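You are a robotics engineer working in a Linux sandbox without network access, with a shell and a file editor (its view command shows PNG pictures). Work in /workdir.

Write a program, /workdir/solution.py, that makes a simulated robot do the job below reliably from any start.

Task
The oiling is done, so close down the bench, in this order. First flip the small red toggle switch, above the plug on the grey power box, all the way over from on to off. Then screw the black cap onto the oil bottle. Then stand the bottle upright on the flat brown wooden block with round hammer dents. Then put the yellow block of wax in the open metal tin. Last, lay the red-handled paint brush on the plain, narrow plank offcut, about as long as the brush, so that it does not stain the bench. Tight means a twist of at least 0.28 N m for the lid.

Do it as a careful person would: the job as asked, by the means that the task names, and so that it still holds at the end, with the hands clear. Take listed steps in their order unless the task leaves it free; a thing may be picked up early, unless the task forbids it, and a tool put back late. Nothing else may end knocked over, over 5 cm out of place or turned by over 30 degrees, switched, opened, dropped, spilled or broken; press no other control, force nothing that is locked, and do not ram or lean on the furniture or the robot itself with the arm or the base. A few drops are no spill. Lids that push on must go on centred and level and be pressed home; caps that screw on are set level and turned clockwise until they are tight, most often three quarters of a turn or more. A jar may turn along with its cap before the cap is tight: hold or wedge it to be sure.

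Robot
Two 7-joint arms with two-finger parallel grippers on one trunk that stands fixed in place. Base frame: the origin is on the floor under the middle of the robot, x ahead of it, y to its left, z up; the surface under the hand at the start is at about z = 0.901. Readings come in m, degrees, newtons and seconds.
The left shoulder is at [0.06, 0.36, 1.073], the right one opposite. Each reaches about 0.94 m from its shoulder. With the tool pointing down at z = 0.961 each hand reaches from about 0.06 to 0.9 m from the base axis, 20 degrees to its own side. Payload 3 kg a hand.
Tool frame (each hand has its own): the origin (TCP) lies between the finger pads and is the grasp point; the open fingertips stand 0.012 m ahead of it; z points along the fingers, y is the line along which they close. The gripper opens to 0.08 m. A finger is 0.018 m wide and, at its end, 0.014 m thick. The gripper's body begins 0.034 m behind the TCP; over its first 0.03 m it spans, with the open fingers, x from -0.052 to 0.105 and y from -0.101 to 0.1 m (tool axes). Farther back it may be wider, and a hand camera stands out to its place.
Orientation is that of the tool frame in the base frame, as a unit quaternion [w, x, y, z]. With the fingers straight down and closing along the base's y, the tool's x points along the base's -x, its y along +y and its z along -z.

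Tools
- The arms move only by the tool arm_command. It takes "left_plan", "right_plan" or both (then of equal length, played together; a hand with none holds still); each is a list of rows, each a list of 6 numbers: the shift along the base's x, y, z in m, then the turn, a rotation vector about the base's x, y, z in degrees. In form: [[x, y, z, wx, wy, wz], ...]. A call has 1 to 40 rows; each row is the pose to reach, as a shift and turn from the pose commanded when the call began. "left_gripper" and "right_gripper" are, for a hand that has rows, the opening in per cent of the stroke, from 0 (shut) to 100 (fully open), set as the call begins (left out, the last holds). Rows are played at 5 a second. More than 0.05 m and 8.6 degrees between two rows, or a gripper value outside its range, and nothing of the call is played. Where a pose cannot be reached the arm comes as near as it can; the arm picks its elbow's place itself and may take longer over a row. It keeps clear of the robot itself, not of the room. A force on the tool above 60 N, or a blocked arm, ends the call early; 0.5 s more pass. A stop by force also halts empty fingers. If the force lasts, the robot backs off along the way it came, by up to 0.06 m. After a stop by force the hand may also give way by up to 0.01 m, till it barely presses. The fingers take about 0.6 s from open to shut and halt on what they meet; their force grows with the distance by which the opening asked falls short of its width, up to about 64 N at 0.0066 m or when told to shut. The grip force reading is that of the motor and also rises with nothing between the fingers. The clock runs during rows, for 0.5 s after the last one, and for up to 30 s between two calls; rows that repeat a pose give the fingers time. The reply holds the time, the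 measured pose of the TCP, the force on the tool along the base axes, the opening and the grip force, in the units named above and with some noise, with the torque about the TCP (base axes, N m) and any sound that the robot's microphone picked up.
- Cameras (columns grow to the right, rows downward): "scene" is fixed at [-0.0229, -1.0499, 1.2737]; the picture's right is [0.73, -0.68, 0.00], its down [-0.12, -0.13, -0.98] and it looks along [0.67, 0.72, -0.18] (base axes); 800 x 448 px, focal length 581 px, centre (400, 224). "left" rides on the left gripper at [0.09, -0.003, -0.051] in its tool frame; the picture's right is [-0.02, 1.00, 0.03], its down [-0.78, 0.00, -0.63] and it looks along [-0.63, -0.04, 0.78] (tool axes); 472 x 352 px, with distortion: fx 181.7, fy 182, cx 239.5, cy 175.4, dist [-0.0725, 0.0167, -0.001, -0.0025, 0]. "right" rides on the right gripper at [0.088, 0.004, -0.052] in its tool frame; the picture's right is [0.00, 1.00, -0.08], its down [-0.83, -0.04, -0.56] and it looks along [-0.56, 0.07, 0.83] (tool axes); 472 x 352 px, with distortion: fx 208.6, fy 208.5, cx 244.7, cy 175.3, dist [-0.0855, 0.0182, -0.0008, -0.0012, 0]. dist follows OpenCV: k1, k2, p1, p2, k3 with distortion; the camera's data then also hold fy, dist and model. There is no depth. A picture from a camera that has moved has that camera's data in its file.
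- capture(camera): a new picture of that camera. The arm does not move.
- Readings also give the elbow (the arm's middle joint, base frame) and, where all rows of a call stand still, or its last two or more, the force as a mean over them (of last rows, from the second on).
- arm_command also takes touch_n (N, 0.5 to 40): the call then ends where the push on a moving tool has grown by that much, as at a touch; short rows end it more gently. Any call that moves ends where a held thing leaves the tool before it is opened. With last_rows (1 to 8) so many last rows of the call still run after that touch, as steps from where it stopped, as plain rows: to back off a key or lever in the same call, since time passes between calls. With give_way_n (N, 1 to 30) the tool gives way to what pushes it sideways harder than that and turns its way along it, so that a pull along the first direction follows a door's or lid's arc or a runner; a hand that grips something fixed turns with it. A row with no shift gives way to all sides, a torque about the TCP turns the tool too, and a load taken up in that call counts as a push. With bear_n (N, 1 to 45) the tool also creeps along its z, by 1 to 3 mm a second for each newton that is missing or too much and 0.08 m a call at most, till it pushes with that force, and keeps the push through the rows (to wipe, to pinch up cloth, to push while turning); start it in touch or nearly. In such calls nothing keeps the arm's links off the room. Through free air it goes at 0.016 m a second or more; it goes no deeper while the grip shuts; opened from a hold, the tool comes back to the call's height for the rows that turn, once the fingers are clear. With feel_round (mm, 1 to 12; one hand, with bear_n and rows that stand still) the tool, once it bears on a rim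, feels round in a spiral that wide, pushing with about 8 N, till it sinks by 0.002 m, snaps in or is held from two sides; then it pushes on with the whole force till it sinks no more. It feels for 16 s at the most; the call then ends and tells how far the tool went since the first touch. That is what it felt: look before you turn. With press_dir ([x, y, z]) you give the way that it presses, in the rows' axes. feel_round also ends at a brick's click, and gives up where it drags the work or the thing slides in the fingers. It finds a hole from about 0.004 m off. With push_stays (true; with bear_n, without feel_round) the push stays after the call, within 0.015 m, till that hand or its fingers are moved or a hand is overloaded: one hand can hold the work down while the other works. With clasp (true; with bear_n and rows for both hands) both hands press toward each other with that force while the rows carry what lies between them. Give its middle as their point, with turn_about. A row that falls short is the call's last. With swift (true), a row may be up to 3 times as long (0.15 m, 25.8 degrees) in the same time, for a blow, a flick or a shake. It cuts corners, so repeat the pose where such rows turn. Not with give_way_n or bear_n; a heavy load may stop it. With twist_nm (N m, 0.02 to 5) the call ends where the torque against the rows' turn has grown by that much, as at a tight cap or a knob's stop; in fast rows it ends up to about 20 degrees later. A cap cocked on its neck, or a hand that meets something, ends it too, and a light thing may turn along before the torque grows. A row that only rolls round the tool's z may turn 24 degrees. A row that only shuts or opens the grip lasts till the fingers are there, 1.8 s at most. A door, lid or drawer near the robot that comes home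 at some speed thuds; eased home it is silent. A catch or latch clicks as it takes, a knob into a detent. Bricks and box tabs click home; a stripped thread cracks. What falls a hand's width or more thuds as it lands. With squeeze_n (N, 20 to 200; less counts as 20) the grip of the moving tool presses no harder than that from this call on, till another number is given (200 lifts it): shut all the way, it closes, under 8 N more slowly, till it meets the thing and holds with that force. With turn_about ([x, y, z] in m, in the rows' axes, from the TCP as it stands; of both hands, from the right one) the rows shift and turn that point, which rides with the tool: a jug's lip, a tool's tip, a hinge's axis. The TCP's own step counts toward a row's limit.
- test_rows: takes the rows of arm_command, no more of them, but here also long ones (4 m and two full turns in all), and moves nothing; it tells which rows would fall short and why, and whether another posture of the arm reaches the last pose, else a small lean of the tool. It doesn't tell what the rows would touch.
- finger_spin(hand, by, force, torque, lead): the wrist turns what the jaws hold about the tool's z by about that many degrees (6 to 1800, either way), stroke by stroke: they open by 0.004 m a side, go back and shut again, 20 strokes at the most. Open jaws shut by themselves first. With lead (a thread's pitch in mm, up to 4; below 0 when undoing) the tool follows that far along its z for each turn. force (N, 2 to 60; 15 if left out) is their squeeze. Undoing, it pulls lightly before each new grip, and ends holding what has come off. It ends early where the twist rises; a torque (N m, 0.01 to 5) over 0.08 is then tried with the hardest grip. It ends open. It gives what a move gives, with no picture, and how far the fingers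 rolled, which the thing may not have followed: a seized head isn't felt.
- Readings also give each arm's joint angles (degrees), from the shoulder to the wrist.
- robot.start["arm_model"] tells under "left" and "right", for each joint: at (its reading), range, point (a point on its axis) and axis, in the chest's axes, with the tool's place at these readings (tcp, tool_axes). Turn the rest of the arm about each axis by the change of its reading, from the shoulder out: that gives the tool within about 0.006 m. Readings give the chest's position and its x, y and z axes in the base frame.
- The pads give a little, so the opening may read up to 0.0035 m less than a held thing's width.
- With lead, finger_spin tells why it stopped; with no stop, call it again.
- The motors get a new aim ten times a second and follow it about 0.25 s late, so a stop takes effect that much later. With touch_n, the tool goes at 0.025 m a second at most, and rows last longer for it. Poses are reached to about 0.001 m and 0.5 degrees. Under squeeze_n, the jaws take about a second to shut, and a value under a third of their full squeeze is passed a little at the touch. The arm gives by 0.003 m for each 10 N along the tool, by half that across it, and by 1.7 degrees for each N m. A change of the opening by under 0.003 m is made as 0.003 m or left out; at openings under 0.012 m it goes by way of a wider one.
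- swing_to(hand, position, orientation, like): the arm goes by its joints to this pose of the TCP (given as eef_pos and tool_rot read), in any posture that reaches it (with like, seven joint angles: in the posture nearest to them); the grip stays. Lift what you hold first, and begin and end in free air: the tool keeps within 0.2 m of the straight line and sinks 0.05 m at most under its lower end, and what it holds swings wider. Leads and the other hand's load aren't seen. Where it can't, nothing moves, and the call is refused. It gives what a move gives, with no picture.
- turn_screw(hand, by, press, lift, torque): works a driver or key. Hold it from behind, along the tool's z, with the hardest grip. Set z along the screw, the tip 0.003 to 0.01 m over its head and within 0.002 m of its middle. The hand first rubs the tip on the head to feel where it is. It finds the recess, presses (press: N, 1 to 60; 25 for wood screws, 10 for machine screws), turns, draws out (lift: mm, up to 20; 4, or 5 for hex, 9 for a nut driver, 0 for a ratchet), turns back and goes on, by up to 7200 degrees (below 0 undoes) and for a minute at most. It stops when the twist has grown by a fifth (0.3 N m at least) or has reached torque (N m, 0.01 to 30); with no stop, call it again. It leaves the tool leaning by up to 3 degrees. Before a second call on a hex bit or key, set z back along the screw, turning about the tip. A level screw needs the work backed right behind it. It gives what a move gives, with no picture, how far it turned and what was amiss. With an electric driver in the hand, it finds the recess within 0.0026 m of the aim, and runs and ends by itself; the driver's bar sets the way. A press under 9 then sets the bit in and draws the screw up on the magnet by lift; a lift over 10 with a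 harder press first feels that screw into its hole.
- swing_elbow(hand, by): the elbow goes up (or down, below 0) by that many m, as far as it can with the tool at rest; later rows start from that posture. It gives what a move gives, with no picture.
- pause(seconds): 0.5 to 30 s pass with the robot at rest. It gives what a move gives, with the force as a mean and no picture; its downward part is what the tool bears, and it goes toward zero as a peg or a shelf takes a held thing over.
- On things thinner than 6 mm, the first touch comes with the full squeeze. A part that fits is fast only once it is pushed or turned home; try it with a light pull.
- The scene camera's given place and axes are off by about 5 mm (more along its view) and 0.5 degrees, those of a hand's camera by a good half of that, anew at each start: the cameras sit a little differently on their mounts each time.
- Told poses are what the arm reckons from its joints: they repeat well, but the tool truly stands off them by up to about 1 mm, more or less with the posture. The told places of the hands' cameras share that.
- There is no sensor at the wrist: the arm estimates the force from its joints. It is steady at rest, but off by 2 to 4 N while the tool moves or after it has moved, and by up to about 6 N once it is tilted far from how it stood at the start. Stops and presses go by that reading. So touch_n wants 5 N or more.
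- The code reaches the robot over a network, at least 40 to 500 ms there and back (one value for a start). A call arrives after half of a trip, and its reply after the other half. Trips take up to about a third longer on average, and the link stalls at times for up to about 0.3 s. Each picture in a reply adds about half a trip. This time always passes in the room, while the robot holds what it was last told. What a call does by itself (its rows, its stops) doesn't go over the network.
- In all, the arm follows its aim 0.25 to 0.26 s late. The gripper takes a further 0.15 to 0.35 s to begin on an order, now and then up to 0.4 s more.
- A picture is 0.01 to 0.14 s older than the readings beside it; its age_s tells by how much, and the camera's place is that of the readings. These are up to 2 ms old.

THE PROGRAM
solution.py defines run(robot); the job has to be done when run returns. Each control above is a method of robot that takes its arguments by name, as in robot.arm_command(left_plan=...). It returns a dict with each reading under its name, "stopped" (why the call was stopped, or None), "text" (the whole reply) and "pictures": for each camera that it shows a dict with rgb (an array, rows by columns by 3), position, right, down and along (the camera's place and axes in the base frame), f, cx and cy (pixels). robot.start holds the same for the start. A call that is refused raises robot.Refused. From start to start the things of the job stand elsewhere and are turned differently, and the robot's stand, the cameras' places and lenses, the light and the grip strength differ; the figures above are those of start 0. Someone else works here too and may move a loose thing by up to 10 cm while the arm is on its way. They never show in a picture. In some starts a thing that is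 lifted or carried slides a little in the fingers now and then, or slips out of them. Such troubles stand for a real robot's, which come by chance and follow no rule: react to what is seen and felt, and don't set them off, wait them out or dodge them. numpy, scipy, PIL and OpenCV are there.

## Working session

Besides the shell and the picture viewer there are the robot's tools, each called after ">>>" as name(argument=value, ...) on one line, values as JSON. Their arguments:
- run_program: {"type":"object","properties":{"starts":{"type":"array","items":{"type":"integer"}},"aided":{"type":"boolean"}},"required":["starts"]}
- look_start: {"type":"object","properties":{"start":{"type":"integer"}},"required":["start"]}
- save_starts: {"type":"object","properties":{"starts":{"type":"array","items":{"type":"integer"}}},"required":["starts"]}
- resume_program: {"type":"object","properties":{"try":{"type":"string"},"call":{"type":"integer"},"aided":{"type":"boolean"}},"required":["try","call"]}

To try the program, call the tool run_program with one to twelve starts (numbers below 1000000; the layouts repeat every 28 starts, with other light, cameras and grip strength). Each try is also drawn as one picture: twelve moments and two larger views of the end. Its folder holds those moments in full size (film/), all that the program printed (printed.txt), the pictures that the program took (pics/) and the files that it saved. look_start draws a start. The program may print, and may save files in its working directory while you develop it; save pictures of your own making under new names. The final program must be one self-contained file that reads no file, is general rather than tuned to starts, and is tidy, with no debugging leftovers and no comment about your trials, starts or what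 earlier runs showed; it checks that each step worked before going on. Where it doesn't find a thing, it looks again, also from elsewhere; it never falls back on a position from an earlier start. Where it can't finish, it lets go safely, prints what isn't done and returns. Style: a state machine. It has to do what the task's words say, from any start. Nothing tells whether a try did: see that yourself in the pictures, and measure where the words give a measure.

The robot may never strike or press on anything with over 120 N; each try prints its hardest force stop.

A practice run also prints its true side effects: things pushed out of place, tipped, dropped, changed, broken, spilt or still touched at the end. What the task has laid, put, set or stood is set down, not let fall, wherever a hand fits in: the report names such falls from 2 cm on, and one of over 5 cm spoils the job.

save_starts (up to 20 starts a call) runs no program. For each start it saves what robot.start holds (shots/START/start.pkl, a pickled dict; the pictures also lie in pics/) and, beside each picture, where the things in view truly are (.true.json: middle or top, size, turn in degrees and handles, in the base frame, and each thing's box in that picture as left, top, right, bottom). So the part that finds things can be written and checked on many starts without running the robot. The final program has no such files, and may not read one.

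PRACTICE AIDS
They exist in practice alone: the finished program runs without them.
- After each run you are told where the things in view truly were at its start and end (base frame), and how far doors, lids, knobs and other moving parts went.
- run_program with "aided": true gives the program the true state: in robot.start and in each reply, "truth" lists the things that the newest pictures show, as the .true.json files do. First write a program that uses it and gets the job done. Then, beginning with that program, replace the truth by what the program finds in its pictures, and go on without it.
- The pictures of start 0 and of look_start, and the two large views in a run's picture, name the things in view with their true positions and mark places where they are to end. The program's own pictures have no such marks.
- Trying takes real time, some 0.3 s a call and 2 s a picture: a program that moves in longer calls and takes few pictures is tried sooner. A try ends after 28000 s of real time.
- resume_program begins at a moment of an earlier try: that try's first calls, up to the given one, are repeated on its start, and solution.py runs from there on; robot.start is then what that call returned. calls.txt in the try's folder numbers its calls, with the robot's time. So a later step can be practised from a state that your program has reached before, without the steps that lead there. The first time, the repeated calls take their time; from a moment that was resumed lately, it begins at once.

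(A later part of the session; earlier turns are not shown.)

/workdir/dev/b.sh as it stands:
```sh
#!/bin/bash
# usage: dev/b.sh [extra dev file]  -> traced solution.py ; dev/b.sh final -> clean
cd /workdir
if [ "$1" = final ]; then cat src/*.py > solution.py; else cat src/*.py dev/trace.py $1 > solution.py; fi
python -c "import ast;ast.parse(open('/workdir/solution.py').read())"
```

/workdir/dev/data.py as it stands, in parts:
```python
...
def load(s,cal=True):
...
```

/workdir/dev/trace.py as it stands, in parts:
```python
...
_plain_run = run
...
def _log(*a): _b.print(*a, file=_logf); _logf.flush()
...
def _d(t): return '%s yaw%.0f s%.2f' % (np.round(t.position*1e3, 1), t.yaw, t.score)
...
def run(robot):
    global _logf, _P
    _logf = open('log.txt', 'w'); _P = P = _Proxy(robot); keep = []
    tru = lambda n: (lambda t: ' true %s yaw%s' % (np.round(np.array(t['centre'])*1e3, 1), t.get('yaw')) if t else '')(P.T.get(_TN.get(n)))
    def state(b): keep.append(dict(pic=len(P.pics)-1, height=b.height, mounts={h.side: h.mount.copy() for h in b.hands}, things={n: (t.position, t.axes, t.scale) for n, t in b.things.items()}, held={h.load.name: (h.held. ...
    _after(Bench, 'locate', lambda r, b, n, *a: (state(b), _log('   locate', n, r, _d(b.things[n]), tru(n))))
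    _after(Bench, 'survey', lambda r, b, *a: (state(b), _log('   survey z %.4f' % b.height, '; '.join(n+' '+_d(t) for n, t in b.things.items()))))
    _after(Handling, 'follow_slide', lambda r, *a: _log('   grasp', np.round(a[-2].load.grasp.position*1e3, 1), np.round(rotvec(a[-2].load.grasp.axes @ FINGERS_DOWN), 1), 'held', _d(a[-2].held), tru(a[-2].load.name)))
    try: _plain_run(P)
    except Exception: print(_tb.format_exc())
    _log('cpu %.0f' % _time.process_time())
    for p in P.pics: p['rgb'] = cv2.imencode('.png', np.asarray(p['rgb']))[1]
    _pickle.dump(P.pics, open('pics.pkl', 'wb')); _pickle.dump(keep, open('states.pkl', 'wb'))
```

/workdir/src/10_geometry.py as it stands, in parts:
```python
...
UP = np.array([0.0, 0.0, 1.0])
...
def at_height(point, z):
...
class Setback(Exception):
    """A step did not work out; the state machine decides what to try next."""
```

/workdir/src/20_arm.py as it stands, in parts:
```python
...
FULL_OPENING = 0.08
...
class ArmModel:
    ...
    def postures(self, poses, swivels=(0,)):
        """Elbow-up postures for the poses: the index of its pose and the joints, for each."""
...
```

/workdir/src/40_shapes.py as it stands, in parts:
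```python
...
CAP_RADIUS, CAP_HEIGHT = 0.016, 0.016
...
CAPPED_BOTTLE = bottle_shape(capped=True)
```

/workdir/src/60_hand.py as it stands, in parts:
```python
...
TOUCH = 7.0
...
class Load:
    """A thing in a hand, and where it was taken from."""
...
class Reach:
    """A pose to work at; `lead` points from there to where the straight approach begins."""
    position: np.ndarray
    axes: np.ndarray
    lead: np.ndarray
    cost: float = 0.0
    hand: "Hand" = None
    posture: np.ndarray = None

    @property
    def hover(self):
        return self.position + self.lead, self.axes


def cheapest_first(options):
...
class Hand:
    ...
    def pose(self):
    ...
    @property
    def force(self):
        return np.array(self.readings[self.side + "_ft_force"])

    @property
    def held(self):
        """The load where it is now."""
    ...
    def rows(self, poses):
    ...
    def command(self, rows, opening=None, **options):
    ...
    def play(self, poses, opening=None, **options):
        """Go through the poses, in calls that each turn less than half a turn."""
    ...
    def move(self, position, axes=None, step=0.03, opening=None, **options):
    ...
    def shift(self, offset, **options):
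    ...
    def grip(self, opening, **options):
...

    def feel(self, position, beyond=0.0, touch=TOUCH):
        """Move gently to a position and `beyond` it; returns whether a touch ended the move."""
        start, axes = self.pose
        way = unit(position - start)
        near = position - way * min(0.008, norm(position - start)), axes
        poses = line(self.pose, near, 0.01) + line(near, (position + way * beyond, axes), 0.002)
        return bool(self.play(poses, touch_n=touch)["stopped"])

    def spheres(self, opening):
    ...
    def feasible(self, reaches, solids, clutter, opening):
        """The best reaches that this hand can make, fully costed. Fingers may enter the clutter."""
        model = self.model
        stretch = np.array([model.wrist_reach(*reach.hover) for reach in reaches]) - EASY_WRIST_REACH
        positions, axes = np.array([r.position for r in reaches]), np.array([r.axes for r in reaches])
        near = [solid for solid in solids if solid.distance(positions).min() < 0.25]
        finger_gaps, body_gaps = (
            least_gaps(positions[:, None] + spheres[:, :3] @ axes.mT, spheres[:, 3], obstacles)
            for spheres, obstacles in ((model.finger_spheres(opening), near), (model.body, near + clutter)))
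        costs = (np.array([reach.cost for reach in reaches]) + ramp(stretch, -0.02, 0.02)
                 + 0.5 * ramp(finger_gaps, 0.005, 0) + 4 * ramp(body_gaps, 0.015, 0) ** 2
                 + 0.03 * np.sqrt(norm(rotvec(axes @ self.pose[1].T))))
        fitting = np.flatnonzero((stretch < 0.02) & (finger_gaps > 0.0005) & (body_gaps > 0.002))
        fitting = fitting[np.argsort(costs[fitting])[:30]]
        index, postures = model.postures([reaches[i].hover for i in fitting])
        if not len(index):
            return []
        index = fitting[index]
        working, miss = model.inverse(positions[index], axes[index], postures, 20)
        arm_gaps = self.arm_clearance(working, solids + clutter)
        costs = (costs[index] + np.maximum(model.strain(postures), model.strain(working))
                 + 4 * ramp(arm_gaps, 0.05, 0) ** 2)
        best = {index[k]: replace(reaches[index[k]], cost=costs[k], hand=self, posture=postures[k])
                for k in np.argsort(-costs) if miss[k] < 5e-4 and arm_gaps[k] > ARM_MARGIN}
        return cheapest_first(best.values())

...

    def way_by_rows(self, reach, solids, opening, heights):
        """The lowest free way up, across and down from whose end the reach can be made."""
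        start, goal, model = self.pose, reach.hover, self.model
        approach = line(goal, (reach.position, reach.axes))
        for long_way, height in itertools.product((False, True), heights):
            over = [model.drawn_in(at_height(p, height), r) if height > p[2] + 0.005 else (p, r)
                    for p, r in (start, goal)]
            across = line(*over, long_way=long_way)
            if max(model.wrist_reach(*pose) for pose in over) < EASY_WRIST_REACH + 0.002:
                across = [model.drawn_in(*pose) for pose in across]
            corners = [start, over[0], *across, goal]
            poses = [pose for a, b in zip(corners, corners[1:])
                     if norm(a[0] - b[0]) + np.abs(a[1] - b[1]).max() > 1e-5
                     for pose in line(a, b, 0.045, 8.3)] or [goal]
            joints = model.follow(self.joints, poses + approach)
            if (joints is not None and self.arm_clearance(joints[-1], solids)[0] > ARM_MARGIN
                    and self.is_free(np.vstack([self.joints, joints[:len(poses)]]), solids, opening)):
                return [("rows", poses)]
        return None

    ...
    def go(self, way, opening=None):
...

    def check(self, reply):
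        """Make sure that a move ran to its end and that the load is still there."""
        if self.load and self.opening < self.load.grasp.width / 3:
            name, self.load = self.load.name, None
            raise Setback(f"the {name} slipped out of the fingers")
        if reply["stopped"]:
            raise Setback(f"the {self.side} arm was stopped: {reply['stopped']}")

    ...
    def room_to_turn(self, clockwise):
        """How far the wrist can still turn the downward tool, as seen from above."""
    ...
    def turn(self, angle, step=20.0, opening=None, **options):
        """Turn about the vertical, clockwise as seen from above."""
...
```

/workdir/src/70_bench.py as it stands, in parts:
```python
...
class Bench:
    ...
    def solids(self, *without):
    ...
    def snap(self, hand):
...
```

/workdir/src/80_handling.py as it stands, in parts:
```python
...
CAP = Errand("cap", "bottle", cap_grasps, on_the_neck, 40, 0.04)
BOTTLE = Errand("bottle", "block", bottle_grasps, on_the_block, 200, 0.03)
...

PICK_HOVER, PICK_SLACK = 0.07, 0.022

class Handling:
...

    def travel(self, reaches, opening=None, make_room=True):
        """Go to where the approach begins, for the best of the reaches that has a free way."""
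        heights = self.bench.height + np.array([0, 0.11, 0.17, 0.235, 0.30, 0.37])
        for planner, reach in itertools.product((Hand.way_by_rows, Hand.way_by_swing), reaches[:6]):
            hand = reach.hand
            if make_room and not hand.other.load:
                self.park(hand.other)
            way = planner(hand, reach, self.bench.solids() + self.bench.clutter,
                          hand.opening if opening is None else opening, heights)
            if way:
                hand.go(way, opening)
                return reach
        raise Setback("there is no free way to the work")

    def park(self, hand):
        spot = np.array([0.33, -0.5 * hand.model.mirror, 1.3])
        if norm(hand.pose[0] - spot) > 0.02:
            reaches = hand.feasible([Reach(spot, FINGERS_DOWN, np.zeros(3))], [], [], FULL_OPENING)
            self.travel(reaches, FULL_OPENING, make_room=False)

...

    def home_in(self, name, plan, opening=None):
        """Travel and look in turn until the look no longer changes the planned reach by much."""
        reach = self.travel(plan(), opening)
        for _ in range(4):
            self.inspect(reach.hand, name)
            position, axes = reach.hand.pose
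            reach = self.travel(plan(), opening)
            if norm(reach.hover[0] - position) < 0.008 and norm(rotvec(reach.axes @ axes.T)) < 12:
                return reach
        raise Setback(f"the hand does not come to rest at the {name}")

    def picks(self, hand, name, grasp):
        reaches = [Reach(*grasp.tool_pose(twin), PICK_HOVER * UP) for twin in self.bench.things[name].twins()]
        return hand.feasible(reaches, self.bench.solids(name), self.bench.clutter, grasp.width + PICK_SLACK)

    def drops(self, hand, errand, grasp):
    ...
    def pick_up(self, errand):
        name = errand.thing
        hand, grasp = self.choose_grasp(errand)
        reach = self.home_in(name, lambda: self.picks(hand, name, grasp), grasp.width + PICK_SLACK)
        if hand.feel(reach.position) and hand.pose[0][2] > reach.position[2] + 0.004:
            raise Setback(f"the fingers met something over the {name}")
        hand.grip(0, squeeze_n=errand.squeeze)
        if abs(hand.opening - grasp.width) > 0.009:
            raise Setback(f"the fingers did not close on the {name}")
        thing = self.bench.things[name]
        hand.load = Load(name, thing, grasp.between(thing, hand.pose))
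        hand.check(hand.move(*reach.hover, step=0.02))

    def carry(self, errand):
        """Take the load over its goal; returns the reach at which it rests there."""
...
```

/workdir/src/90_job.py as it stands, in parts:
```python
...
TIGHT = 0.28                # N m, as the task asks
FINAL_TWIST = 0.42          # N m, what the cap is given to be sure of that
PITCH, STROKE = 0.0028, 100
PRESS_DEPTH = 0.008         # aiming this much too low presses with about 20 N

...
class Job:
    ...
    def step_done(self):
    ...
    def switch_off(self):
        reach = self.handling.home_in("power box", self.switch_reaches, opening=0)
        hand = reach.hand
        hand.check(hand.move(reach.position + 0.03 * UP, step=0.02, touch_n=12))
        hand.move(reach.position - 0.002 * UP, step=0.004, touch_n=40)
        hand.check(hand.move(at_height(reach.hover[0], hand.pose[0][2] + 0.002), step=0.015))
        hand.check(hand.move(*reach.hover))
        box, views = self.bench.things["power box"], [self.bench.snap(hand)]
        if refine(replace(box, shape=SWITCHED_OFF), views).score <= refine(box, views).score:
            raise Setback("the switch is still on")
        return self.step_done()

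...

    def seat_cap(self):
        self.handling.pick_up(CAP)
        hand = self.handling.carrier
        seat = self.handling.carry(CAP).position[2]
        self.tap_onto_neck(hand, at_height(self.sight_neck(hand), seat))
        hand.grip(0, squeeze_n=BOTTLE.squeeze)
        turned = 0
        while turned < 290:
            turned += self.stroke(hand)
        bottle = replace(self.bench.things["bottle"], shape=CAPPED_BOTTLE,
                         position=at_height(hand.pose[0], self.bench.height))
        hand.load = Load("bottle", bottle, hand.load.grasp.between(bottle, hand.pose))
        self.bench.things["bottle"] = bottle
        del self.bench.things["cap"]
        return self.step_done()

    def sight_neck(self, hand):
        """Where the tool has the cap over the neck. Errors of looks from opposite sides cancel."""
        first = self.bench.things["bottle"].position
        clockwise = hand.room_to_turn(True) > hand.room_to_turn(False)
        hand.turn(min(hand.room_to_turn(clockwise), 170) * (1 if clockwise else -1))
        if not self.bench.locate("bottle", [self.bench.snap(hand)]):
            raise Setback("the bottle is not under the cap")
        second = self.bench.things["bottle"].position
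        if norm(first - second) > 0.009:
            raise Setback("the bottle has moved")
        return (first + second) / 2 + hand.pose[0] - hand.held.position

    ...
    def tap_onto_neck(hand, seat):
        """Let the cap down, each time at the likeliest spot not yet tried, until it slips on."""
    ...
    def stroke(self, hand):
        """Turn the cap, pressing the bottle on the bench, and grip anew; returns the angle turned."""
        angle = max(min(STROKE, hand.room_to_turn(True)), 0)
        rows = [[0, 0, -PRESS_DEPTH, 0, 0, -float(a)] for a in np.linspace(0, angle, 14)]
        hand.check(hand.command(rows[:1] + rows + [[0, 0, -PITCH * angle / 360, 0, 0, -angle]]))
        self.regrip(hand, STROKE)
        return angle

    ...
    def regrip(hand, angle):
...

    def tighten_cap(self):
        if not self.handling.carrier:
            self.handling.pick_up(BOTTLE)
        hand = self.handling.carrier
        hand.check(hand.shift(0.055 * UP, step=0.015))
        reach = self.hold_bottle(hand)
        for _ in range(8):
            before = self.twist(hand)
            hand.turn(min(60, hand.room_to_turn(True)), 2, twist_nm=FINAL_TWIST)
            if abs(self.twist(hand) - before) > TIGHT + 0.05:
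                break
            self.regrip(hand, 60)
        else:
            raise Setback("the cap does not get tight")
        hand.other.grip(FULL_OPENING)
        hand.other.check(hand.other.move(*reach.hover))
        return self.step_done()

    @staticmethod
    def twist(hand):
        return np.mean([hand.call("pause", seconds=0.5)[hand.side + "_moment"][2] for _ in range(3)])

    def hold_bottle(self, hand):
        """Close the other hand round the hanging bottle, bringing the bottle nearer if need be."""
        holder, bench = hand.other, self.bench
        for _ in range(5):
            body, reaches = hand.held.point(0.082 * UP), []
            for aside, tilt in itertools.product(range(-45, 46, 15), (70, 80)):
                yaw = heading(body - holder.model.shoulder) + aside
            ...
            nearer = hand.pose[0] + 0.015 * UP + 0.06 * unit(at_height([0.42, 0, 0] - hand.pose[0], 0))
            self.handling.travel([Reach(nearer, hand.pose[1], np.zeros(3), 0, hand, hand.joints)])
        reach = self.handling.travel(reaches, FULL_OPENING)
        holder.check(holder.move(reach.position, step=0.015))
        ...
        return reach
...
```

```bash
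cd /workdir && python - <<'E'
import re
def sub(f,a,b,n=1):
    s=open(f).read(); assert s.count(a)>=1,(f,a); open(f,'w').write(s.replace(a,b) if n==0 else s.replace(a,b,n))
f='src/60_hand.py'
sub(f,'''    posture: np.ndarray = None

''','''    posture: np.ndarray = None
    opening: float = None

''')
sub(f,'''        best = {index[k]: replace(reaches[index[k]], cost=costs[k], hand=self, posture=postures[k])
''','''        best = {index[k]: replace(reaches[index[k]], cost=costs[k], hand=self, posture=postures[k],
                                  opening=opening)
''')
sub(f,'''    def force(self):
        return np.array(self.readings[self.side + "_ft_force"])
''','''    def twist(self):
        return self.readings[self.side + "_moment"][2]
''')
sub(f,'''        return bool(self.play(poses, touch_n=touch)["stopped"])
''','''        touched = bool(self.play(poses, touch_n=TOUCH)["stopped"])
        self.check_load()
        return touched
''')
sub(f,'beyond=0.0, touch=TOUCH','beyond=0.0')
sub(f,'''    def check(self, reply):
        """Make sure that a move ran to its end and that the load is still there."""
        if self.load and self.opening < self.load.grasp.width / 3:
            name, self.load = self.load.name, None
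            raise Setback(f"the {name} slipped out of the fingers")
''','''    def check_load(self):
        if self.load and self.opening < self.load.grasp.width / 3:
            name, self.load = self.load.name, None
            raise Setback(f"the {name} slipped out of the fingers")

    def check(self, reply):
        """Make sure that a move ran to its end and that the load is still there."""
        self.check_load()
''')
f='src/80_handling.py'
sub(f,'PICK_HOVER, PICK_SLACK = 0.07, 0.022','PICK_HOVER = 0.07')
sub(f,'def travel(self, reaches, opening=None, make_room=True):','def travel(self, reaches, make_room=True):')
sub(f,'''            way = planner(hand, reach, self.bench.solids() + self.bench.clutter,
                          hand.opening if opening is None else opening, heights)
            if way:
                hand.go(way, opening)
''','''            way = planner(hand, reach, self.bench.solids() + self.bench.clutter, heights)
            if way:
                hand.go(way, None if hand.load else reach.opening)
''')
sub(f,'self.travel(reaches, FULL_OPENING, make_room=False)','self.travel(reaches, make_room=False)')
sub(f,'name, plan, opening=None','name, plan')
sub(f,'plan(), opening','plan()',0)
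sub(f,'''        return hand.feasible(reaches, self.bench.solids(name), self.bench.clutter, grasp.width + PICK_SLACK)
''','''        options = []
        for slack, cost in ((0.022, 0), (0.013, 1), (0.007, 3)):
            found = hand.feasible(reaches, self.bench.solids(name), self.bench.clutter,
                                  min(grasp.width + slack, FULL_OPENING))
            options += [replace(reach, cost=reach.cost + cost) for reach in found]
        return cheapest_first(options)
''')
sub(f,'''grasp), grasp.width + PICK_SLACK)
        if hand.feel(reach.position) and hand.pose[0][2] > reach.position[2] + 0.004:
            raise Setback(f"the fingers met something over the {name}")
        hand.grip(0, squeeze_n=errand.squeeze)
        if abs(hand.opening - grasp.width) > 0.009:
''','''grasp))
        if hand.feel(reach.position) and hand.pose[0][2] > reach.position[2] + 0.004:
            hand.move(*reach.hover)
            raise Setback(f"the fingers met something over the {name}")
        hand.grip(0, squeeze_n=errand.squeeze)
        if abs(hand.opening - grasp.width) > 0.009:
            hand.grip(max(reach.opening, hand.opening + 0.005))
            hand.move(*reach.hover)
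''')
f='src/60_hand.py'
sub(f,'reach, solids, opening, heights','reach, solids, heights',0)
sub(f,'start, goal, model = self.pose, reach.hover, self.model','start, goal, opening, model = self.pose, reach.hover, reach.opening, self.model',0)
f='src/90_job.py'
sub(f,', opening=0)',')')
sub(f,'0, hand, hand.joints)])','0, hand, hand.joints, hand.opening)])')
sub(f,'travel(reaches, FULL_OPENING)','travel(reaches)')
s=open(f).read()
a=s.index('    def seat_cap(self):'); b=s.index('    def sight_neck')
s=s[:a]+'''    def seat_cap(self):
        self.handling.pick_up(CAP)
        hand = self.handling.carrier
        seat = self.handling.carry(CAP).position[2]
        self.tap_onto_neck(hand, at_height(self.sight_neck(hand), seat))
        hand.grip(0, squeeze_n=BOTTLE.squeeze)
        turned = 0
        while turned < 290:
            turned += self.stroke(hand)
        self.lift_by_cap(hand)
        return self.step_done()

    def lift_by_cap(self, hand):
        """The thread has caught if the bottle comes up with the cap."""
        standing = replace(self.bench.things["bottle"], position=at_height(hand.pose[0], self.bench.height))
        capped = replace(standing, shape=CAPPED_BOTTLE)
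        cap, hand.load = hand.load, Load("bottle", capped, hand.load.grasp.between(capped, hand.pose))
        hand.check(hand.shift(HANG * UP, step=0.015))
        views, screens = [self.bench.snap(hand)], hand.held.solids()[-1:]
        screens[0].depth = CAP_HEIGHT
        if refine(standing, views, screens).score > refine(hand.held, views).score + 0.1:
            hand.load = cap
            raise Setback("the cap's thread has not caught")
        self.bench.things["bottle"] = capped
        del self.bench.things["cap"]

'''+s[b:]
a=s.index('    def tighten_cap(self):'); b=s.index('    def hold_bottle')
s=s[:a]+'''    def tighten_cap(self):
        if not self.handling.carrier:
            self.handling.pick_up(BOTTLE)
        hand = self.handling.carrier
        reach = self.hold_bottle(hand)
        try:
            self.twist_home(hand)
        finally:
            hand.other.grip(FULL_OPENING)
            hand.other.move(*reach.hover)
        return self.step_done()

    def twist_home(self, hand):
        """Turn the cap to its stop, then bit by bit until both wrists feel the twist."""
        for _ in range(12):
            if hand.room_to_turn(True) < 40:
                self.regrip(hand, STROKE)
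            slack = max(hand.twist - hand.other.twist, 0)
            if hand.turn(min(60, hand.room_to_turn(True) - 10), 2, twist_nm=TIGHT)["stopped"]:
                for _ in range(8):
                    hand.turn(0.7)
                    if (hand.twist - hand.other.twist - slack) / 2 > TIGHT + TWIST_DOUBT:
                        hand.turn(-1.5)
                        return
        raise Setback("the cap does not get tight")

'''+s[b:]
s=s.replace('FINAL_TWIST = 0.42          # N m, what the cap is given to be sure of that','TWIST_DOUBT = 0.22          # N m, by which a reading of the twist may be off')
s=s.replace('PITCH, STROKE = 0.0028, 100','PITCH, STROKE = 0.0028, 100\nHANG = 0.055                # how high the bottle is lifted for the second hand to hold it')
s=s.replace('''        hand.check(hand.command(rows[:1] + rows + [[0, 0, -PITCH * angle / 360, 0, 0, -angle]]))''','''        hand.command(rows[:1] + rows + [[0, 0, -PITCH * angle / 360, 0, 0, -angle]])''')
s=s.replace('''        hand.grip(0, squeeze_n=BOTTLE.squeeze)

    def tighten''','''        hand.grip(0, squeeze_n=BOTTLE.squeeze)
        hand.check_load()

    def tighten''')
open(f,'w').write(s)
sub('dev/trace.py',"    try: _plain_run(P)","""    global refine
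    _rf = refine
    def refine(g, *a, **k):
        r = _rf(g, *a, **k); who = _sys._getframe(1).f_code.co_name
        if who not in ('<genexpr>', 'search', 'locate'): _log('   refine', who, _d(r))
        return r
    try: _plain_run(P)""")
E
cat > dev/sub.py <<'E'
def sub(f,a,b,n=1):
    s=open(f).read(); assert s.count(a)>=1,(f,a); open(f,'w').write(s.replace(a,b) if n==0 else s.replace(a,b,n))
def between(f,a,b,new):
    s=open(f).read(); i=s.index(a); j=s.index(b,i+1) if b else len(s); open(f,'w').write(s[:i]+new+s[j:])
E
echo ATTEMPTS=2 > tmp/x.py; dev/b.sh tmp/x.py; python dev/t_plan.py 8 14 23 5 15 22
```

```text
 8 bottle d 0.79 0.49 | r g0.0 p0.1 d0.0    0/  0 0s | r g0.2 p2.5 d7.5 -168/ 14 pit  0 rol  7 z27 2s | r g0.0 p0.4 d0.4   43/  0 0s
14 bottle d 0.77 0.60 | l g0.5 p0.1 d0.1    0/ 20 0s | r g0.2 p5.8 d4.6    0/ 12 pit  0 rol  0 z25 2s | r g1.0 p1.0 d0.5  -26/  9 0s
23 bottle d 0.89 0.62 | r g0.0 p0.0 d0.1    0/  0 0s | r g0.2 p3.6 d4.9    0/ 12 pit  0 rol  0 z25 1s | r g1.0 p1.0 d0.6  -50/  9 0s
 5 bottle d 0.81 0.75 | r g0.5 p0.1 d0.1    0/ 20 0s | r g0.2 p0.3 d7.7 -170/ 38 pit-49 rol  0 z43 2s | r g1.0 p1.0 d0.7  116/  9 0s
15 bottle d 0.67 0.64 | l g0.5 p0.1 d0.1    0/ 20 0s | r g0.0 p1.1 d8.2 -160/ 50 pit-50 rol  0 z43 4s | r g1.0 p1.0 d0.5  -12/  9 0s
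22 bottle d 0.80 0.51 | r g0.0 p0.1 d0.0    0/  0 0s | r g0.0 p0.6 d7.8 -140/ 50 pit-50 rol  0 z43 1s | r g1.4 p0.6 d0.5   83/ 15 0s
```

>>> run_program(starts=[1,2,3,4,5,6,7,8,9,10,11,12], aided=true)

```text
start 1: the program ran to its end; ended at 224 s after 130 calls; force stops 0; side effects: none; picture: runs/014_start1/film.png
truly, at the start (base frame, m): power switch middle [0.834, -0.733, 1.108], turned to 24.9 degrees (shut -25.0, open 25.0); linseed oil bottle middle [0.524, -0.282, 0.986], turned 20.0 degrees; striking block middle [0.695, -0.167, 0.914], turned 139.0 degrees; beeswax block middle [0.608, -0.384, 0.914], turned 161.0 degrees; open tin middle [0.881, -0.457, 0.933], turned 38.0 degrees; paint brush middle [0.652, -0.617, 0.91], turned -42.0 degrees; wood offcut middle [0.528, -0.124, 0.918], turned 52.0 degrees
truly, at the end (base frame, m): power switch middle [0.834, -0.733, 1.095], turned to -25.0 degrees (shut -25.0, open 25.0); linseed oil bottle middle [0.697, -0.166, 1.01], turned -11.0 degrees; striking block middle [0.695, -0.167, 0.914], turned 139.0 degrees; beeswax block middle [0.605, -0.382, 0.914], turned -19.0 degrees; open tin middle [0.88, -0.457, 0.933], turned 38.0 degrees; paint brush middle [0.652, -0.617, 0.91], turned -42.0 degrees; wood offcut middle [0.528, -0.124, 0.918], turned 52.0 degrees
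truly, parts that move: power switch turns from -25 (shut) to 25 (open) degrees: 24.9 at the start, -25 to 24.9 on the way, -25 at the end; vice jaw slides from -70 (shut) to 49 (open) mm: -0 at the start, -0 to -0 on the way, -0 at the end; bolt drawer slides from 0 (shut) to 330 (open) mm: 0 at the start, 0 to 0 on the way, 0 at the end; vice handle turns from 0 (shut) to 360 (open) degrees: -0 at the start, -0 to -0 on the way, -0 at the end; second timber screw slides from 0 (shut) to 35 (open) mm: 0 at the start, 0 to 0 on the way, 0 at the end
STOW_WAX: the wax does not come to rest on the tin
STOW_WAX: the wax does not come to rest on the tin
Not done: put the wax in the tin; lay the brush on the offcut

start 2: the program ran to its end; ended at 71 s after 46 calls; force stops 0; side effects: none; picture: runs/014_start2/film.png
truly, at the start (base frame, m): power switch middle [0.961, 0.222, 1.101], turned to 24.9 degrees (shut -25.0, open 25.0); linseed oil bottle middle [0.54, 0.3, 0.979], turned 122.0 degrees; striking block middle [0.504, 0.446, 0.907], turned -164.0 degrees; beeswax block middle [0.561, 0.131, 0.907], turned -28.0 degrees; open tin middle [0.842, 0.477, 0.926], turned 65.0 degrees; paint brush middle [0.754, 0.159, 0.903], turned -3.0 degrees; wood offcut middle [0.357, 0.337, 0.913], turned -71.0 degrees; oak peg middle [0.611, 0.499, 0.907], turned -48.0 degrees
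truly, at the end (base frame, m): power switch middle [0.961, 0.222, 1.089], turned to -25.0 degrees (shut -25.0, open 25.0); linseed oil bottle middle [0.54, 0.3, 0.979], turned 122.0 degrees; striking block middle [0.504, 0.446, 0.907], turned -164.0 degrees; beeswax block middle [0.561, 0.131, 0.907], turned -28.0 degrees; open tin middle [0.842, 0.477, 0.926], turned 65.0 degrees; paint brush middle [0.754, 0.159, 0.903], turned -3.0 degrees; wood offcut middle [0.357, 0.337, 0.913], turned -71.0 degrees
truly, parts that move: power switch turns from -25 (shut) to 25 (open) degrees: 24.9 at the start, -25 to 24.9 on the way, -25 at the end; second timber screw slides from 0 (shut) to 35 (open) mm: 0 at the start, 0 to 0 on the way, 0 at the end; first timber screw slides from 0 (shut) to 35 (open) mm: 0 at the start, 0 to 0 on the way, 0 at the end; vice jaw slides from -70 (shut) to 49 (open) mm: -0 at the start, -0 to -0 on the way, -0 at the end; square lock nut turns from 0 (shut) to 180 (open) degrees: 180 at the start, 180 to 180 on the way, 180 at the end
SEAT_CAP: no hand can take the cap to the bottle
SEAT_CAP: no hand can take the cap to the bottle
Not done: put the cap on the bottle; screw the cap tight; stand the bottle on the block; put the wax in the tin; lay the brush on the offcut

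start 3: the program ran to its end; ended at 245 s after 141 calls; force stops 0; side effects: none; picture: runs/014_start3/film.png
truly, at the start (base frame, m): power switch middle [0.756, -0.654, 1.108], turned to 24.9 degrees (shut -25.0, open 25.0); linseed oil bottle middle [0.635, -0.063, 0.986], turned -127.0 degrees; striking block middle [0.7, -0.155, 0.915], turned -54.0 degrees; beeswax block middle [0.474, -0.377, 0.914], turned -32.0 degrees; open tin middle [0.88, -0.442, 0.933], turned 103.0 degrees; paint brush middle [0.574, -0.518, 0.91], turned -48.0 degrees; wood offcut middle [0.445, -0.004, 0.92], turned -147.0 degrees
truly, at the end (base frame, m): power switch middle [0.756, -0.654, 1.096], turned to -25.0 degrees (shut -25.0, open 25.0); linseed oil bottle middle [0.7, -0.154, 1.012], turned -157.0 degrees; striking block middle [0.7, -0.155, 0.915], turned -54.0 degrees; beeswax block middle [0.468, -0.37, 0.914], turned -33.0 degrees; open tin middle [0.88, -0.442, 0.933], turned 103.0 degrees; paint brush middle [0.574, -0.518, 0.91], turned -48.0 degrees; wood offcut middle [0.445, -0.004, 0.92], turned -147.0 degrees
truly, parts that move: power switch turns from -25 (shut) to 25 (open) degrees: 24.9 at the start, -25 to 24.9 on the way, -25 at the end; vice jaw slides from -70 (shut) to 49 (open) mm: -0 at the start, -0 to -0 on the way, -0 at the end; square lock nut turns from 0 (shut) to 180 (open) degrees: 180 at the start, 180 to 180 on the way, 180 at the end; vice handle turns from 0 (shut) to 360 (open) degrees: -0 at the start, -0 to -0 on the way, -0 at the end; second timber screw slides from 0 (shut) to 35 (open) mm: 0 at the start, 0 to 0 on the way, 0 at the end; bolt drawer slides from 0 (shut) to 330 (open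) mm: 0 at the start, 0 to 0 on the way, 0 at the end; first timber screw slides from 0 (shut) to 35 (open) mm: 0 at the start, 0 to 0 on the way, 0 at the end
STOW_WAX: the hand does not come to rest at the tin
STOW_WAX: the wax does not come to rest on the tin
Not done: put the wax in the tin; lay the brush on the offcut

start 4: the program ran to its end; ended at 322 s after 205 calls; force stops 0; side effects: none; picture: runs/014_start4/film.png
truly, at the start (base frame, m): power switch middle [0.992, 0.202, 1.106], turned to 24.9 degrees (shut -25.0, open 25.0); linseed oil bottle middle [0.409, 0.302, 0.983], turned -174.0 degrees; striking block middle [0.452, 0.513, 0.912], turned -152.0 degrees; beeswax block middle [0.646, 0.214, 0.911], turned 110.0 degrees; open tin middle [0.826, 0.454, 0.93], turned 30.0 degrees; paint brush middle [0.784, 0.149, 0.908], turned 1.0 degrees; wood offcut middle [0.336, 0.156, 0.916], turned -163.0 degrees; oak peg middle [0.621, 0.502, 0.911], turned -47.0 degrees; lid middle [0.545, 0.242, 0.907], turned -54.0 degrees
truly, at the end (base frame, m): power switch middle [0.992, 0.202, 1.093], turned to -25.0 degrees (shut -25.0, open 25.0); linseed oil bottle middle [0.453, 0.512, 1.008], turned 143.0 degrees; striking block middle [0.452, 0.513, 0.912], turned -152.0 degrees; open tin middle [0.823, 0.454, 0.93], turned 28.0 degrees; paint brush middle [0.783, 0.152, 0.908], turned -2.0 degrees; wood offcut middle [0.336, 0.156, 0.916], turned -163.0 degrees; lid middle [0.453, 0.512, 1.088], turned -168.0 degrees
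truly, parts that move: power switch turns from -25 (shut) to 25 (open) degrees: 24.9 at the start, -25 to 24.9 on the way, -25 at the end; second timber screw slides from 0 (shut) to 35 (open) mm: 0 at the start, 0 to 0 on the way, 0 at the end; vice jaw slides from -70 (shut) to 49 (open) mm: -0 at the start, -0 to -0 on the way, -0 at the end; vice handle turns from 0 (shut) to 360 (open) degrees: -0 at the start, -0 to -0 on the way, -0 at the end; bolt drawer slides from 0 (shut) to 330 (open) mm: 0 at the start, 0 to 0 on the way, 0 at the end
STOW_WAX: the wax does not come to rest on the tin
LAY_BRUSH: the hand does not come to rest at the offcut
LAY_BRUSH: there is no free way to the work
Not done: lay the brush on the offcut

start 5: the program ran to its end; ended at 249 s after 136 calls; force stops 0; side effects: none; picture: runs/014_start5/film.png
truly, at the start (base frame, m): power switch middle [0.899, -0.506, 1.106], turned to 24.9 degrees (shut -25.0, open 25.0); linseed oil bottle middle [0.752, -0.067, 0.983], turned -149.0 degrees; striking block middle [0.668, 0.085, 0.912], turned 33.0 degrees; beeswax block middle [0.685, -0.232, 0.911], turned 24.0 degrees; open tin middle [0.931, -0.197, 0.93], turned 85.0 degrees; paint brush middle [0.728, -0.422, 0.908], turned -37.0 degrees; wood offcut middle [0.511, -0.019, 0.915], turned -64.0 degrees; lid middle [0.532, -0.21, 0.907], turned -34.0 degrees
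truly, at the end (base frame, m): power switch middle [0.899, -0.506, 1.093], turned to -25.0 degrees (shut -25.0, open 25.0); linseed oil bottle middle [0.665, 0.084, 1.009], turned 167.0 degrees; striking block middle [0.668, 0.085, 0.912], turned 33.0 degrees; beeswax block middle [0.688, -0.228, 0.911], turned 23.0 degrees; open tin middle [0.931, -0.197, 0.93], turned 85.0 degrees; paint brush middle [0.728, -0.422, 0.908], turned -37.0 degrees; wood offcut middle [0.511, -0.019, 0.915], turned -64.0 degrees
truly, parts that move: power switch turns from -25 (shut) to 25 (open) degrees: 24.9 at the start, -25 to 24.9 on the way, -25 at the end; vice jaw slides from -70 (shut) to 49 (open) mm: -0 at the start, -0 to -0 on the way, -0 at the end; vice handle turns from 0 (shut) to 360 (open) degrees: -0 at the start, -0 to -0 on the way, -0 at the end; square lock nut turns from 0 (shut) to 180 (open) degrees: 180 at the start, 180 to 180 on the way, 180 at the end; bolt drawer slides from 0 (shut) to 330 (open) mm: 0 at the start, 0 to 0 on the way, 0 at the end; second timber screw slides from 0 (shut) to 35 (open) mm: 0 at the start, 0 to 0 on the way, 0 at the end
STOW_WAX: the tin is not where it was
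STOW_WAX: there is no free way to the work
Not done: put the wax in the tin; lay the brush on the offcut

start 6: the program ran to its end; ended at 308 s after 214 calls; force stops 0; side effects: oil tin was pushed out of place; picture: runs/014_start6/film.png
truly, at the start (base frame, m): power switch middle [0.86, -0.582, 1.104], turned to 24.9 degrees (shut -25.0, open 25.0); linseed oil bottle middle [0.643, -0.162, 0.981], turned 56.0 degrees; striking block middle [0.643, 0.046, 0.909], turned 50.0 degrees; beeswax block middle [0.491, -0.309, 0.909], turned 43.0 degrees; open tin middle [0.919, -0.275, 0.928], turned 165.0 degrees; paint brush middle [0.672, -0.475, 0.906], turned -43.0 degrees; wood offcut middle [0.44, -0.134, 0.916], turned 91.0 degrees
truly, at the end (base frame, m): power switch middle [0.86, -0.582, 1.091], turned to -25.0 degrees (shut -25.0, open 25.0); linseed oil bottle middle [0.641, 0.047, 1.005], turned -2.0 degrees; striking block middle [0.643, 0.046, 0.909], turned 50.0 degrees; beeswax block middle [0.658, -0.434, 0.96], turned 156.0 degrees; open tin middle [0.658, -0.433, 0.959], turned 114.0 degrees; paint brush middle [0.672, -0.475, 0.906], turned -43.0 degrees; wood offcut middle [0.44, -0.133, 0.916], turned 92.0 degrees
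truly, parts that move: power switch turns from -25 (shut) to 25 (open) degrees: 24.9 at the start, -25 to 24.9 on the way, -25 at the end; vice jaw slides from -70 (shut) to 49 (open) mm: -0 at the start, -0 to -0 on the way, -0 at the end; vice handle turns from 0 (shut) to 360 (open) degrees: -0 at the start, -0 to -0 on the way, -0 at the end; square lock nut turns from 0 (shut) to 180 (open) degrees: 180 at the start, 180 to 180 on the way, 180 at the end; second timber screw slides from 0 (shut) to 35 (open) mm: 0 at the start, 0 to 0 on the way, 0 at the end
STOW_WAX: the wax does not come to rest on the tin
LAY_BRUSH: the brush is not where it was
SURVEY: not found: brush
Not done: lay the brush on the offcut

start 7: the program ran to its end; ended at 332 s after 193 calls; force stops 0; side effects: none; picture: runs/014_start7/film.png
truly, at the start (base frame, m): power switch middle [0.824, -0.533, 1.116], turned to 24.9 degrees (shut -25.0, open 25.0); linseed oil bottle middle [0.601, -0.087, 0.994], turned -97.0 degrees; striking block middle [0.714, 0.072, 0.922], turned -54.0 degrees; beeswax block middle [0.615, -0.28, 0.922], turned 9.0 degrees; open tin middle [0.891, -0.271, 0.941], turned -156.0 degrees; paint brush middle [0.645, -0.421, 0.918], turned -43.0 degrees; wood offcut middle [0.401, -0.023, 0.927], turned -31.0 degrees
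truly, at the end (base frame, m): power switch middle [0.824, -0.533, 1.103], turned to -25.0 degrees (shut -25.0, open 25.0); linseed oil bottle middle [0.714, 0.071, 1.019], turned -125.0 degrees; striking block middle [0.714, 0.072, 0.922], turned -54.0 degrees; beeswax block middle [0.889, -0.271, 0.926], turned 11.0 degrees; open tin middle [0.889, -0.271, 0.941], turned -157.0 degrees; paint brush middle [0.405, -0.026, 0.952], turned -32.0 degrees; wood offcut middle [0.401, -0.023, 0.927], turned -31.0 degrees
truly, parts that move: power switch turns from -25 (shut) to 25 (open) degrees: 24.9 at the start, -25 to 24.9 on the way, -25 at the end; vice jaw slides from -70 (shut) to 49 (open) mm: -0 at the start, -0 to -0 on the way, -0 at the end; vice handle turns from 0 (shut) to 360 (open) degrees: -0 at the start, -0 to -0 on the way, -0 at the end; square lock nut turns from 0 (shut) to 180 (open) degrees: 180 at the start, 180 to 180 on the way, 180 at the end; second timber screw slides from 0 (shut) to 35 (open) mm: 0 at the start, 0 to 0 on the way, 0 at the end; bolt drawer slides from 0 (shut) to 330 (open) mm: 0 at the start, 0 to 0 on the way, 0 at the end
STOW_WAX: the hand does not come to rest at the tin
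LAY_BRUSH: the offcut is not where it was
All done.

start 8: the program ran to its end; ended at 62 s after 46 calls; force stops 0; side effects: none; picture: runs/014_start8/film.png
truly, at the start (base frame, m): power switch middle [0.793, -0.664, 1.109], turned to 24.9 degrees (shut -25.0, open 25.0); linseed oil bottle middle [0.543, -0.265, 0.987], turned -64.0 degrees; striking block middle [0.578, -0.002, 0.915], turned 135.0 degrees; beeswax block middle [0.644, -0.36, 0.915], turned -125.0 degrees; open tin middle [0.891, -0.432, 0.934], turned -165.0 degrees; paint brush middle [0.565, -0.505, 0.911], turned -41.0 degrees; wood offcut middle [0.434, -0.189, 0.92], turned 44.0 degrees; lid middle [0.502, -0.331, 0.911], turned -44.0 degrees; vice jaw middle [0.518, -0.611, 0.836], slid to -0.0 (shut -0.07, open 0.049)
truly, at the end (base frame, m): power switch middle [0.793, -0.664, 1.096], turned to -25.0 degrees (shut -25.0, open 25.0); linseed oil bottle middle [0.543, -0.265, 0.987], turned -64.0 degrees; striking block middle [0.578, -0.002, 0.915], turned 135.0 degrees; beeswax block middle [0.644, -0.36, 0.915], turned -125.0 degrees; open tin middle [0.891, -0.432, 0.934], turned -165.0 degrees; paint brush middle [0.565, -0.505, 0.911], turned -41.0 degrees; wood offcut middle [0.434, -0.189, 0.92], turned 44.0 degrees
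truly, parts that move: power switch turns from -25 (shut) to 25 (open) degrees: 24.9 at the start, -25 to 24.9 on the way, -25 at the end; vice jaw slides from -70 (shut) to 49 (open) mm: -0 at the start, -0 to -0 on the way, -0 at the end; square lock nut turns from 0 (shut) to 180 (open) degrees: 180 at the start, 180 to 180 on the way, 180 at the end
SEAT_CAP: no hand can take the cap to the bottle
SEAT_CAP: no hand can take the cap to the bottle
Not done: put the cap on the bottle; screw the cap tight; stand the bottle on the block; put the wax in the tin; lay the brush on the offcut

start 9: the program ran to its end; ended at 282 s after 168 calls; force stops 0; side effects: none; picture: runs/014_start9/film.png
truly, at the start (base frame, m): power switch middle [0.819, -0.682, 1.102], turned to 24.9 degrees (shut -25.0, open 25.0); linseed oil bottle middle [0.636, -0.263, 0.979], turned 175.0 degrees; striking block middle [0.739, -0.151, 0.909], turned -159.0 degrees; beeswax block middle [0.592, -0.45, 0.907], turned 38.0 degrees; open tin middle [0.851, -0.337, 0.926], turned 60.0 degrees; paint brush middle [0.676, -0.622, 0.904], turned -51.0 degrees; wood offcut middle [0.471, -0.181, 0.912], turned -171.0 degrees; lid middle [0.529, -0.419, 0.903], turned -91.0 degrees
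truly, at the end (base frame, m): power switch middle [0.819, -0.682, 1.089], turned to -25.0 degrees (shut -25.0, open 25.0); linseed oil bottle middle [0.742, -0.151, 1.006], turned 145.0 degrees; striking block middle [0.739, -0.151, 0.909], turned -159.0 degrees; beeswax block middle [0.851, -0.339, 0.915], turned -9.0 degrees; open tin middle [0.851, -0.338, 0.926], turned 60.0 degrees; paint brush middle [0.473, -0.179, 0.936], turned 8.0 degrees; wood offcut middle [0.471, -0.181, 0.912], turned -171.0 degrees
truly, parts that move: power switch turns from -25 (shut) to 25 (open) degrees: 24.9 at the start, -25 to 24.9 on the way, -25 at the end; vice jaw slides from -70 (shut) to 49 (open) mm: -0 at the start, -0 to -0 on the way, -0 at the end; square lock nut turns from 0 (shut) to 180 (open) degrees: 180 at the start, 180 to 180 on the way, 180 at the end; vice handle turns from 0 (shut) to 360 (open) degrees: -0 at the start, -0 to -0 on the way, -0 at the end; bolt drawer slides from 0 (shut) to 330 (open) mm: 0 at the start, 0 to 0 on the way, 0 at the end; second timber screw slides from 0 (shut) to 35 (open) mm: 0 at the start, 0 to 0 on the way, 0 at the end; first timber screw slides from 0 (shut) to 35 (open) mm: 0 at the start, 0 to 0 on the way, 0 at the end
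STOW_WAX: the wax does not come to rest on the tin
LAY_BRUSH: there is no free way to the work
All done.

start 10: the program ran to its end; ended at 69 s after 46 calls; force stops 0; side effects: none; picture: runs/014_start10/film.png
truly, at the start (base frame, m): power switch middle [0.857, -0.607, 1.107], turned to 24.9 degrees (shut -25.0, open 25.0); linseed oil bottle middle [0.662, -0.212, 0.985], turned 117.0 degrees; striking block middle [0.777, -0.077, 0.913], turned -32.0 degrees; beeswax block middle [0.727, -0.274, 0.913], turned 58.0 degrees; open tin middle [0.929, -0.303, 0.932], turned -104.0 degrees; paint brush middle [0.667, -0.484, 0.909], turned -44.0 degrees; wood offcut middle [0.535, -0.038, 0.919], turned 24.0 degrees
truly, at the end (base frame, m): power switch middle [0.857, -0.607, 1.107], turned to 24.9 degrees (shut -25.0, open 25.0); linseed oil bottle middle [0.662, -0.212, 0.985], turned 117.0 degrees; striking block middle [0.777, -0.077, 0.913], turned -32.0 degrees; beeswax block middle [0.727, -0.274, 0.913], turned 58.0 degrees; open tin middle [0.929, -0.303, 0.932], turned -104.0 degrees; paint brush middle [0.667, -0.484, 0.909], turned -44.0 degrees; wood offcut middle [0.535, -0.038, 0.919], turned 24.0 degrees
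truly, parts that move: power switch turns from -25 (shut) to 25 (open) degrees: 24.9 at the start, 24.9 to 24.9 on the way, 24.9 at the end; vice jaw slides from -70 (shut) to 49 (open) mm: -0 at the start, -0 to -0 on the way, -0 at the end; vice handle turns from 0 (shut) to 360 (open) degrees: -0 at the start, -0 to -0 on the way, -0 at the end; square lock nut turns from 0 (shut) to 180 (open) degrees: 180 at the start, 180 to 180 on the way, 180 at the end
SWITCH_OFF: the right arm was stopped: stopped in row 3 (right hand): the force on the tool changed by as much as was asked; the commanded pose now lies on the row's line, as far along as the tool got
SWITCH_OFF: the right arm was stopped: stopped in row 3 (right hand): the force on the tool changed by as much as was asked; the commanded pose now lies on the row's line, as far along as the tool got
Not done: flip the switch to off; put the cap on the bottle; screw the cap tight; stand the bottle on the block; put the wax in the tin; lay the brush on the offcut

start 11: the program ran to its end; ended at 219 s after 136 calls; force stops 0; side effects: none; picture: runs/014_start11/film.png
truly, at the start (base frame, m): power switch middle [0.811, -0.635, 1.108], turned to 24.9 degrees (shut -25.0, open 25.0); linseed oil bottle middle [0.617, -0.297, 0.986], turned -6.0 degrees; striking block middle [0.656, -0.141, 0.915], turned -35.0 degrees; beeswax block middle [0.433, -0.305, 0.914], turned 76.0 degrees; open tin middle [0.796, -0.3, 0.933], turned -18.0 degrees; paint brush middle [0.648, -0.575, 0.91], turned 140.0 degrees; wood offcut middle [0.523, -0.036, 0.919], turned -129.0 degrees; lid middle [0.523, -0.334, 0.91], turned -65.0 degrees
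truly, at the end (base frame, m): power switch middle [0.811, -0.635, 1.096], turned to -25.0 degrees (shut -25.0, open 25.0); linseed oil bottle middle [0.654, -0.143, 1.012], turned -36.0 degrees; striking block middle [0.656, -0.141, 0.915], turned -35.0 degrees; beeswax block middle [0.794, -0.301, 0.921], turned 53.0 degrees; open tin middle [0.795, -0.301, 0.933], turned -20.0 degrees; paint brush middle [0.648, -0.575, 0.91], turned 142.0 degrees; wood offcut middle [0.523, -0.036, 0.919], turned -129.0 degrees
truly, parts that move: power switch turns from -25 (shut) to 25 (open) degrees: 24.9 at the start, -25 to 24.9 on the way, -25 at the end; vice jaw slides from -70 (shut) to 49 (open) mm: -0 at the start, -0 to -0 on the way, -0 at the end; vice handle turns from 0 (shut) to 360 (open) degrees: -0 at the start, -0 to -0 on the way, -0 at the end; square lock nut turns from 0 (shut) to 180 (open) degrees: 180 at the start, 180 to 180 on the way, 180 at the end; second timber screw slides from 0 (shut) to 35 (open) mm: 0 at the start, 0 to 0 on the way, 0 at the end
LAY_BRUSH: there is no free way to the work
LAY_BRUSH: there is no free way to the work
Not done: lay the brush on the offcut

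start 12: the program ran to its end; ended at 254 s after 168 calls; force stops 0; side effects: none; picture: runs/014_start12/film.png
truly, at the start (base frame, m): power switch middle [0.845, -0.611, 1.1], turned to 24.9 degrees (shut -25.0, open 25.0); linseed oil bottle middle [0.643, -0.313, 0.977], turned 119.0 degrees; striking block middle [0.707, -0.081, 0.905], turned 102.0 degrees; beeswax block middle [0.584, -0.396, 0.905], turned 151.0 degrees; open tin middle [0.884, -0.358, 0.924], turned 111.0 degrees; paint brush middle [0.615, -0.51, 0.902], turned -41.0 degrees; wood offcut middle [0.492, -0.063, 0.911], turned -132.0 degrees; lid middle [0.541, -0.282, 0.901], turned 19.0 degrees
truly, at the end (base frame, m): power switch middle [0.845, -0.611, 1.087], turned to -25.0 degrees (shut -25.0, open 25.0); linseed oil bottle middle [0.702, -0.081, 1.001], turned 90.0 degrees; striking block middle [0.707, -0.081, 0.905], turned 102.0 degrees; beeswax block middle [0.881, -0.357, 0.909], turned -170.0 degrees; open tin middle [0.881, -0.357, 0.924], turned 111.0 degrees; paint brush middle [0.497, -0.056, 0.936], turned 47.0 degrees; wood offcut middle [0.492, -0.063, 0.911], turned -132.0 degrees
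truly, parts that move: power switch turns from -25 (shut) to 25 (open) degrees: 24.9 at the start, -25 to 24.9 on the way, -25 at the end; vice jaw slides from -70 (shut) to 49 (open) mm: -0 at the start, -0 to -0 on the way, -0 at the end; vice handle turns from 0 (shut) to 360 (open) degrees: -0 at the start, -0 to -0 on the way, -0 at the end; square lock nut turns from 0 (shut) to 180 (open) degrees: 180 at the start, 180 to 180 on the way, 180 at the end; second timber screw slides from 0 (shut) to 35 (open) mm: 0 at the start, 0 to 0 on the way, 0 at the end; first timber screw slides from 0 (shut) to 35 (open) mm: 0 at the start, 0 to 0 on the way, 0 at the end
STOW_WAX: the wax does not come to rest on the tin
All done.
```

```bash
cd /workdir && for s in 1 6 4 9 12; do echo == $s; grep -n -A3 "grasp .*2[0-9]\.[0-9]\] \[\|feel<deliver<stow" runs/014_start$s/log.txt | grep -v "snap\|^--\|go<\|refine\|rise\|##" | grep "tin\|stow\|let_go\|grasp" | cut -d- -f2- | sed 's/STOP the force.*/STOP/; s/touch_n: 7.0//; s/  */ /g' | cut -c1-150 | tail -9; done
```

```text
== 1
455.6,991.8 o39.2 F-0,1,-1 Mz0.15 q STOP
6.8 0.5 28.9] [-3.960e+01 -1.000e-01 1.755e+02] held [ 885.2 -456.5 990.3] yaw0 s0.44 true [ 880. -456. 998.] yaw0.0
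 locate tin True [ 883.4 -460.1 902.2] yaw0 s0.35 true [ 881. -457. 933.] yaw38.0
459.4,994.4 o39.2 F1,3,1 Mz0.10 q STOP
== 6
0.2 24.9 -0.2] held [ 917.1 -277.1 984.7] yaw-160 s0.62 true [ 918. -275. 995.] yaw-160.0
 locate tin True [ 920. -274.2 896.9] yaw0 s0.28 true [ 919. -275. 928.] yaw165.0
275.4,987.5 o39.3 F2,-3,1 Mz0.29 q STOP
0.7 27.1] [ 0.1 25.1 -0.1] held [ 921.2 -276.7 986.7] yaw-160 s0.62 true [ 919. -274. 989.] yaw-160.0
 locate tin True [ 920.9 -276.6 896.9] yaw0 s0.38 true [ 920. -275. 928.] yaw166.0
277.2,953.6 o39.1 F1,-2,4 Mz0.27 q 
171 t263 r move<shift<let_go n5 p917.0,-277.0,1011.8 o42.7 F2,-2,-0 Mz0.18 q 
== 4
1.000e-01 1.785e+02] held [826.3 458.2 985.9] yaw-110 s0.38 true [ 828. 457. 1001.] yaw-110.0
 locate tin True [822. 453.4 897.6] yaw0 s0.40 true [826. 454. 930.] yaw30.0
2,1 Mz0.21 q STOP
0,2 Mz0.09 q 
149 t234 l move<shift<let_go n4 p821.9,452.3,1012.7 o44.4 F0,-0,-1 Mz0.04 q 
== 9
1.8 0. 28.2] [ 0.2 -11.7 -0. ] held [ 851. -339.8 985.4] yaw-10 s0.30 true [ 854. -340. 996.] yaw-10.0
 locate tin True [ 850.7 -338.2 895. ] yaw0 s0.32 true [ 851. -337. 926.] yaw60.0
337.6,987.4 o39.4 F-1,1,2 Mz-0.07 q STOP
1.7 -0.3 28.7] [ 0. -12.1 0.2] held [ 853.6 -339. 984.7] yaw-10 s0.30 true [ 857. -339. 995.] yaw-9.0
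 locate tin True [ 849.8 -337.1 895. ] yaw0 s0.34 true [ 852. -337. 926.] yaw60.0
337.6,953.4 o39.4 F1,2,2 Mz0.02 q 
119 t202 r move<shift<let_go n4 p847.6,-337.3,1012.6 o44.0 F-1,2,-2 Mz-0.04 q 
== 12
0.1 26.9] [ 0.5 25.1 -0.2] held [ 883.4 -356.3 1056.8] yaw180 s0.48 true [ 880. -356. 1065.] yaw180.0
 locate tin True [ 882.2 -357.4 897. ] yaw0 s0.56 true [ 884. -358. 924.] yaw111.0
0.1 25.9] [ 0.5 24.6 -0.2] held [ 882.8 -357.3 986.6] yaw180 s0.48 true [ 879. -357. 994.] yaw-180.0
 locate tin True [ 881.9 -357.6 897. ] yaw0 s0.47 true [ 884. -358. 924.] yaw111.0
357.1,985.7 o39.3 F1,-0,2 Mz0.23 q STOP
0.1 26.9] [ 24.4 -0.4 178.3] held [ 882.9 -356.7 985.9] yaw-170 s0.38 true [ 883. -357. 995.] yaw-170.0
 locate tin True [ 882.6 -356.8 897. ] yaw0 s0.45 true [ 884. -358. 924.] yaw111.0
357.6,953.1 o39.3 F1,-2,2 Mz0.20 q 
151 t226 r move<shift<let_go n5 p875.9,-356.8,1012.2 o44.2 F2,-2,-2 Mz0.16 q 
```

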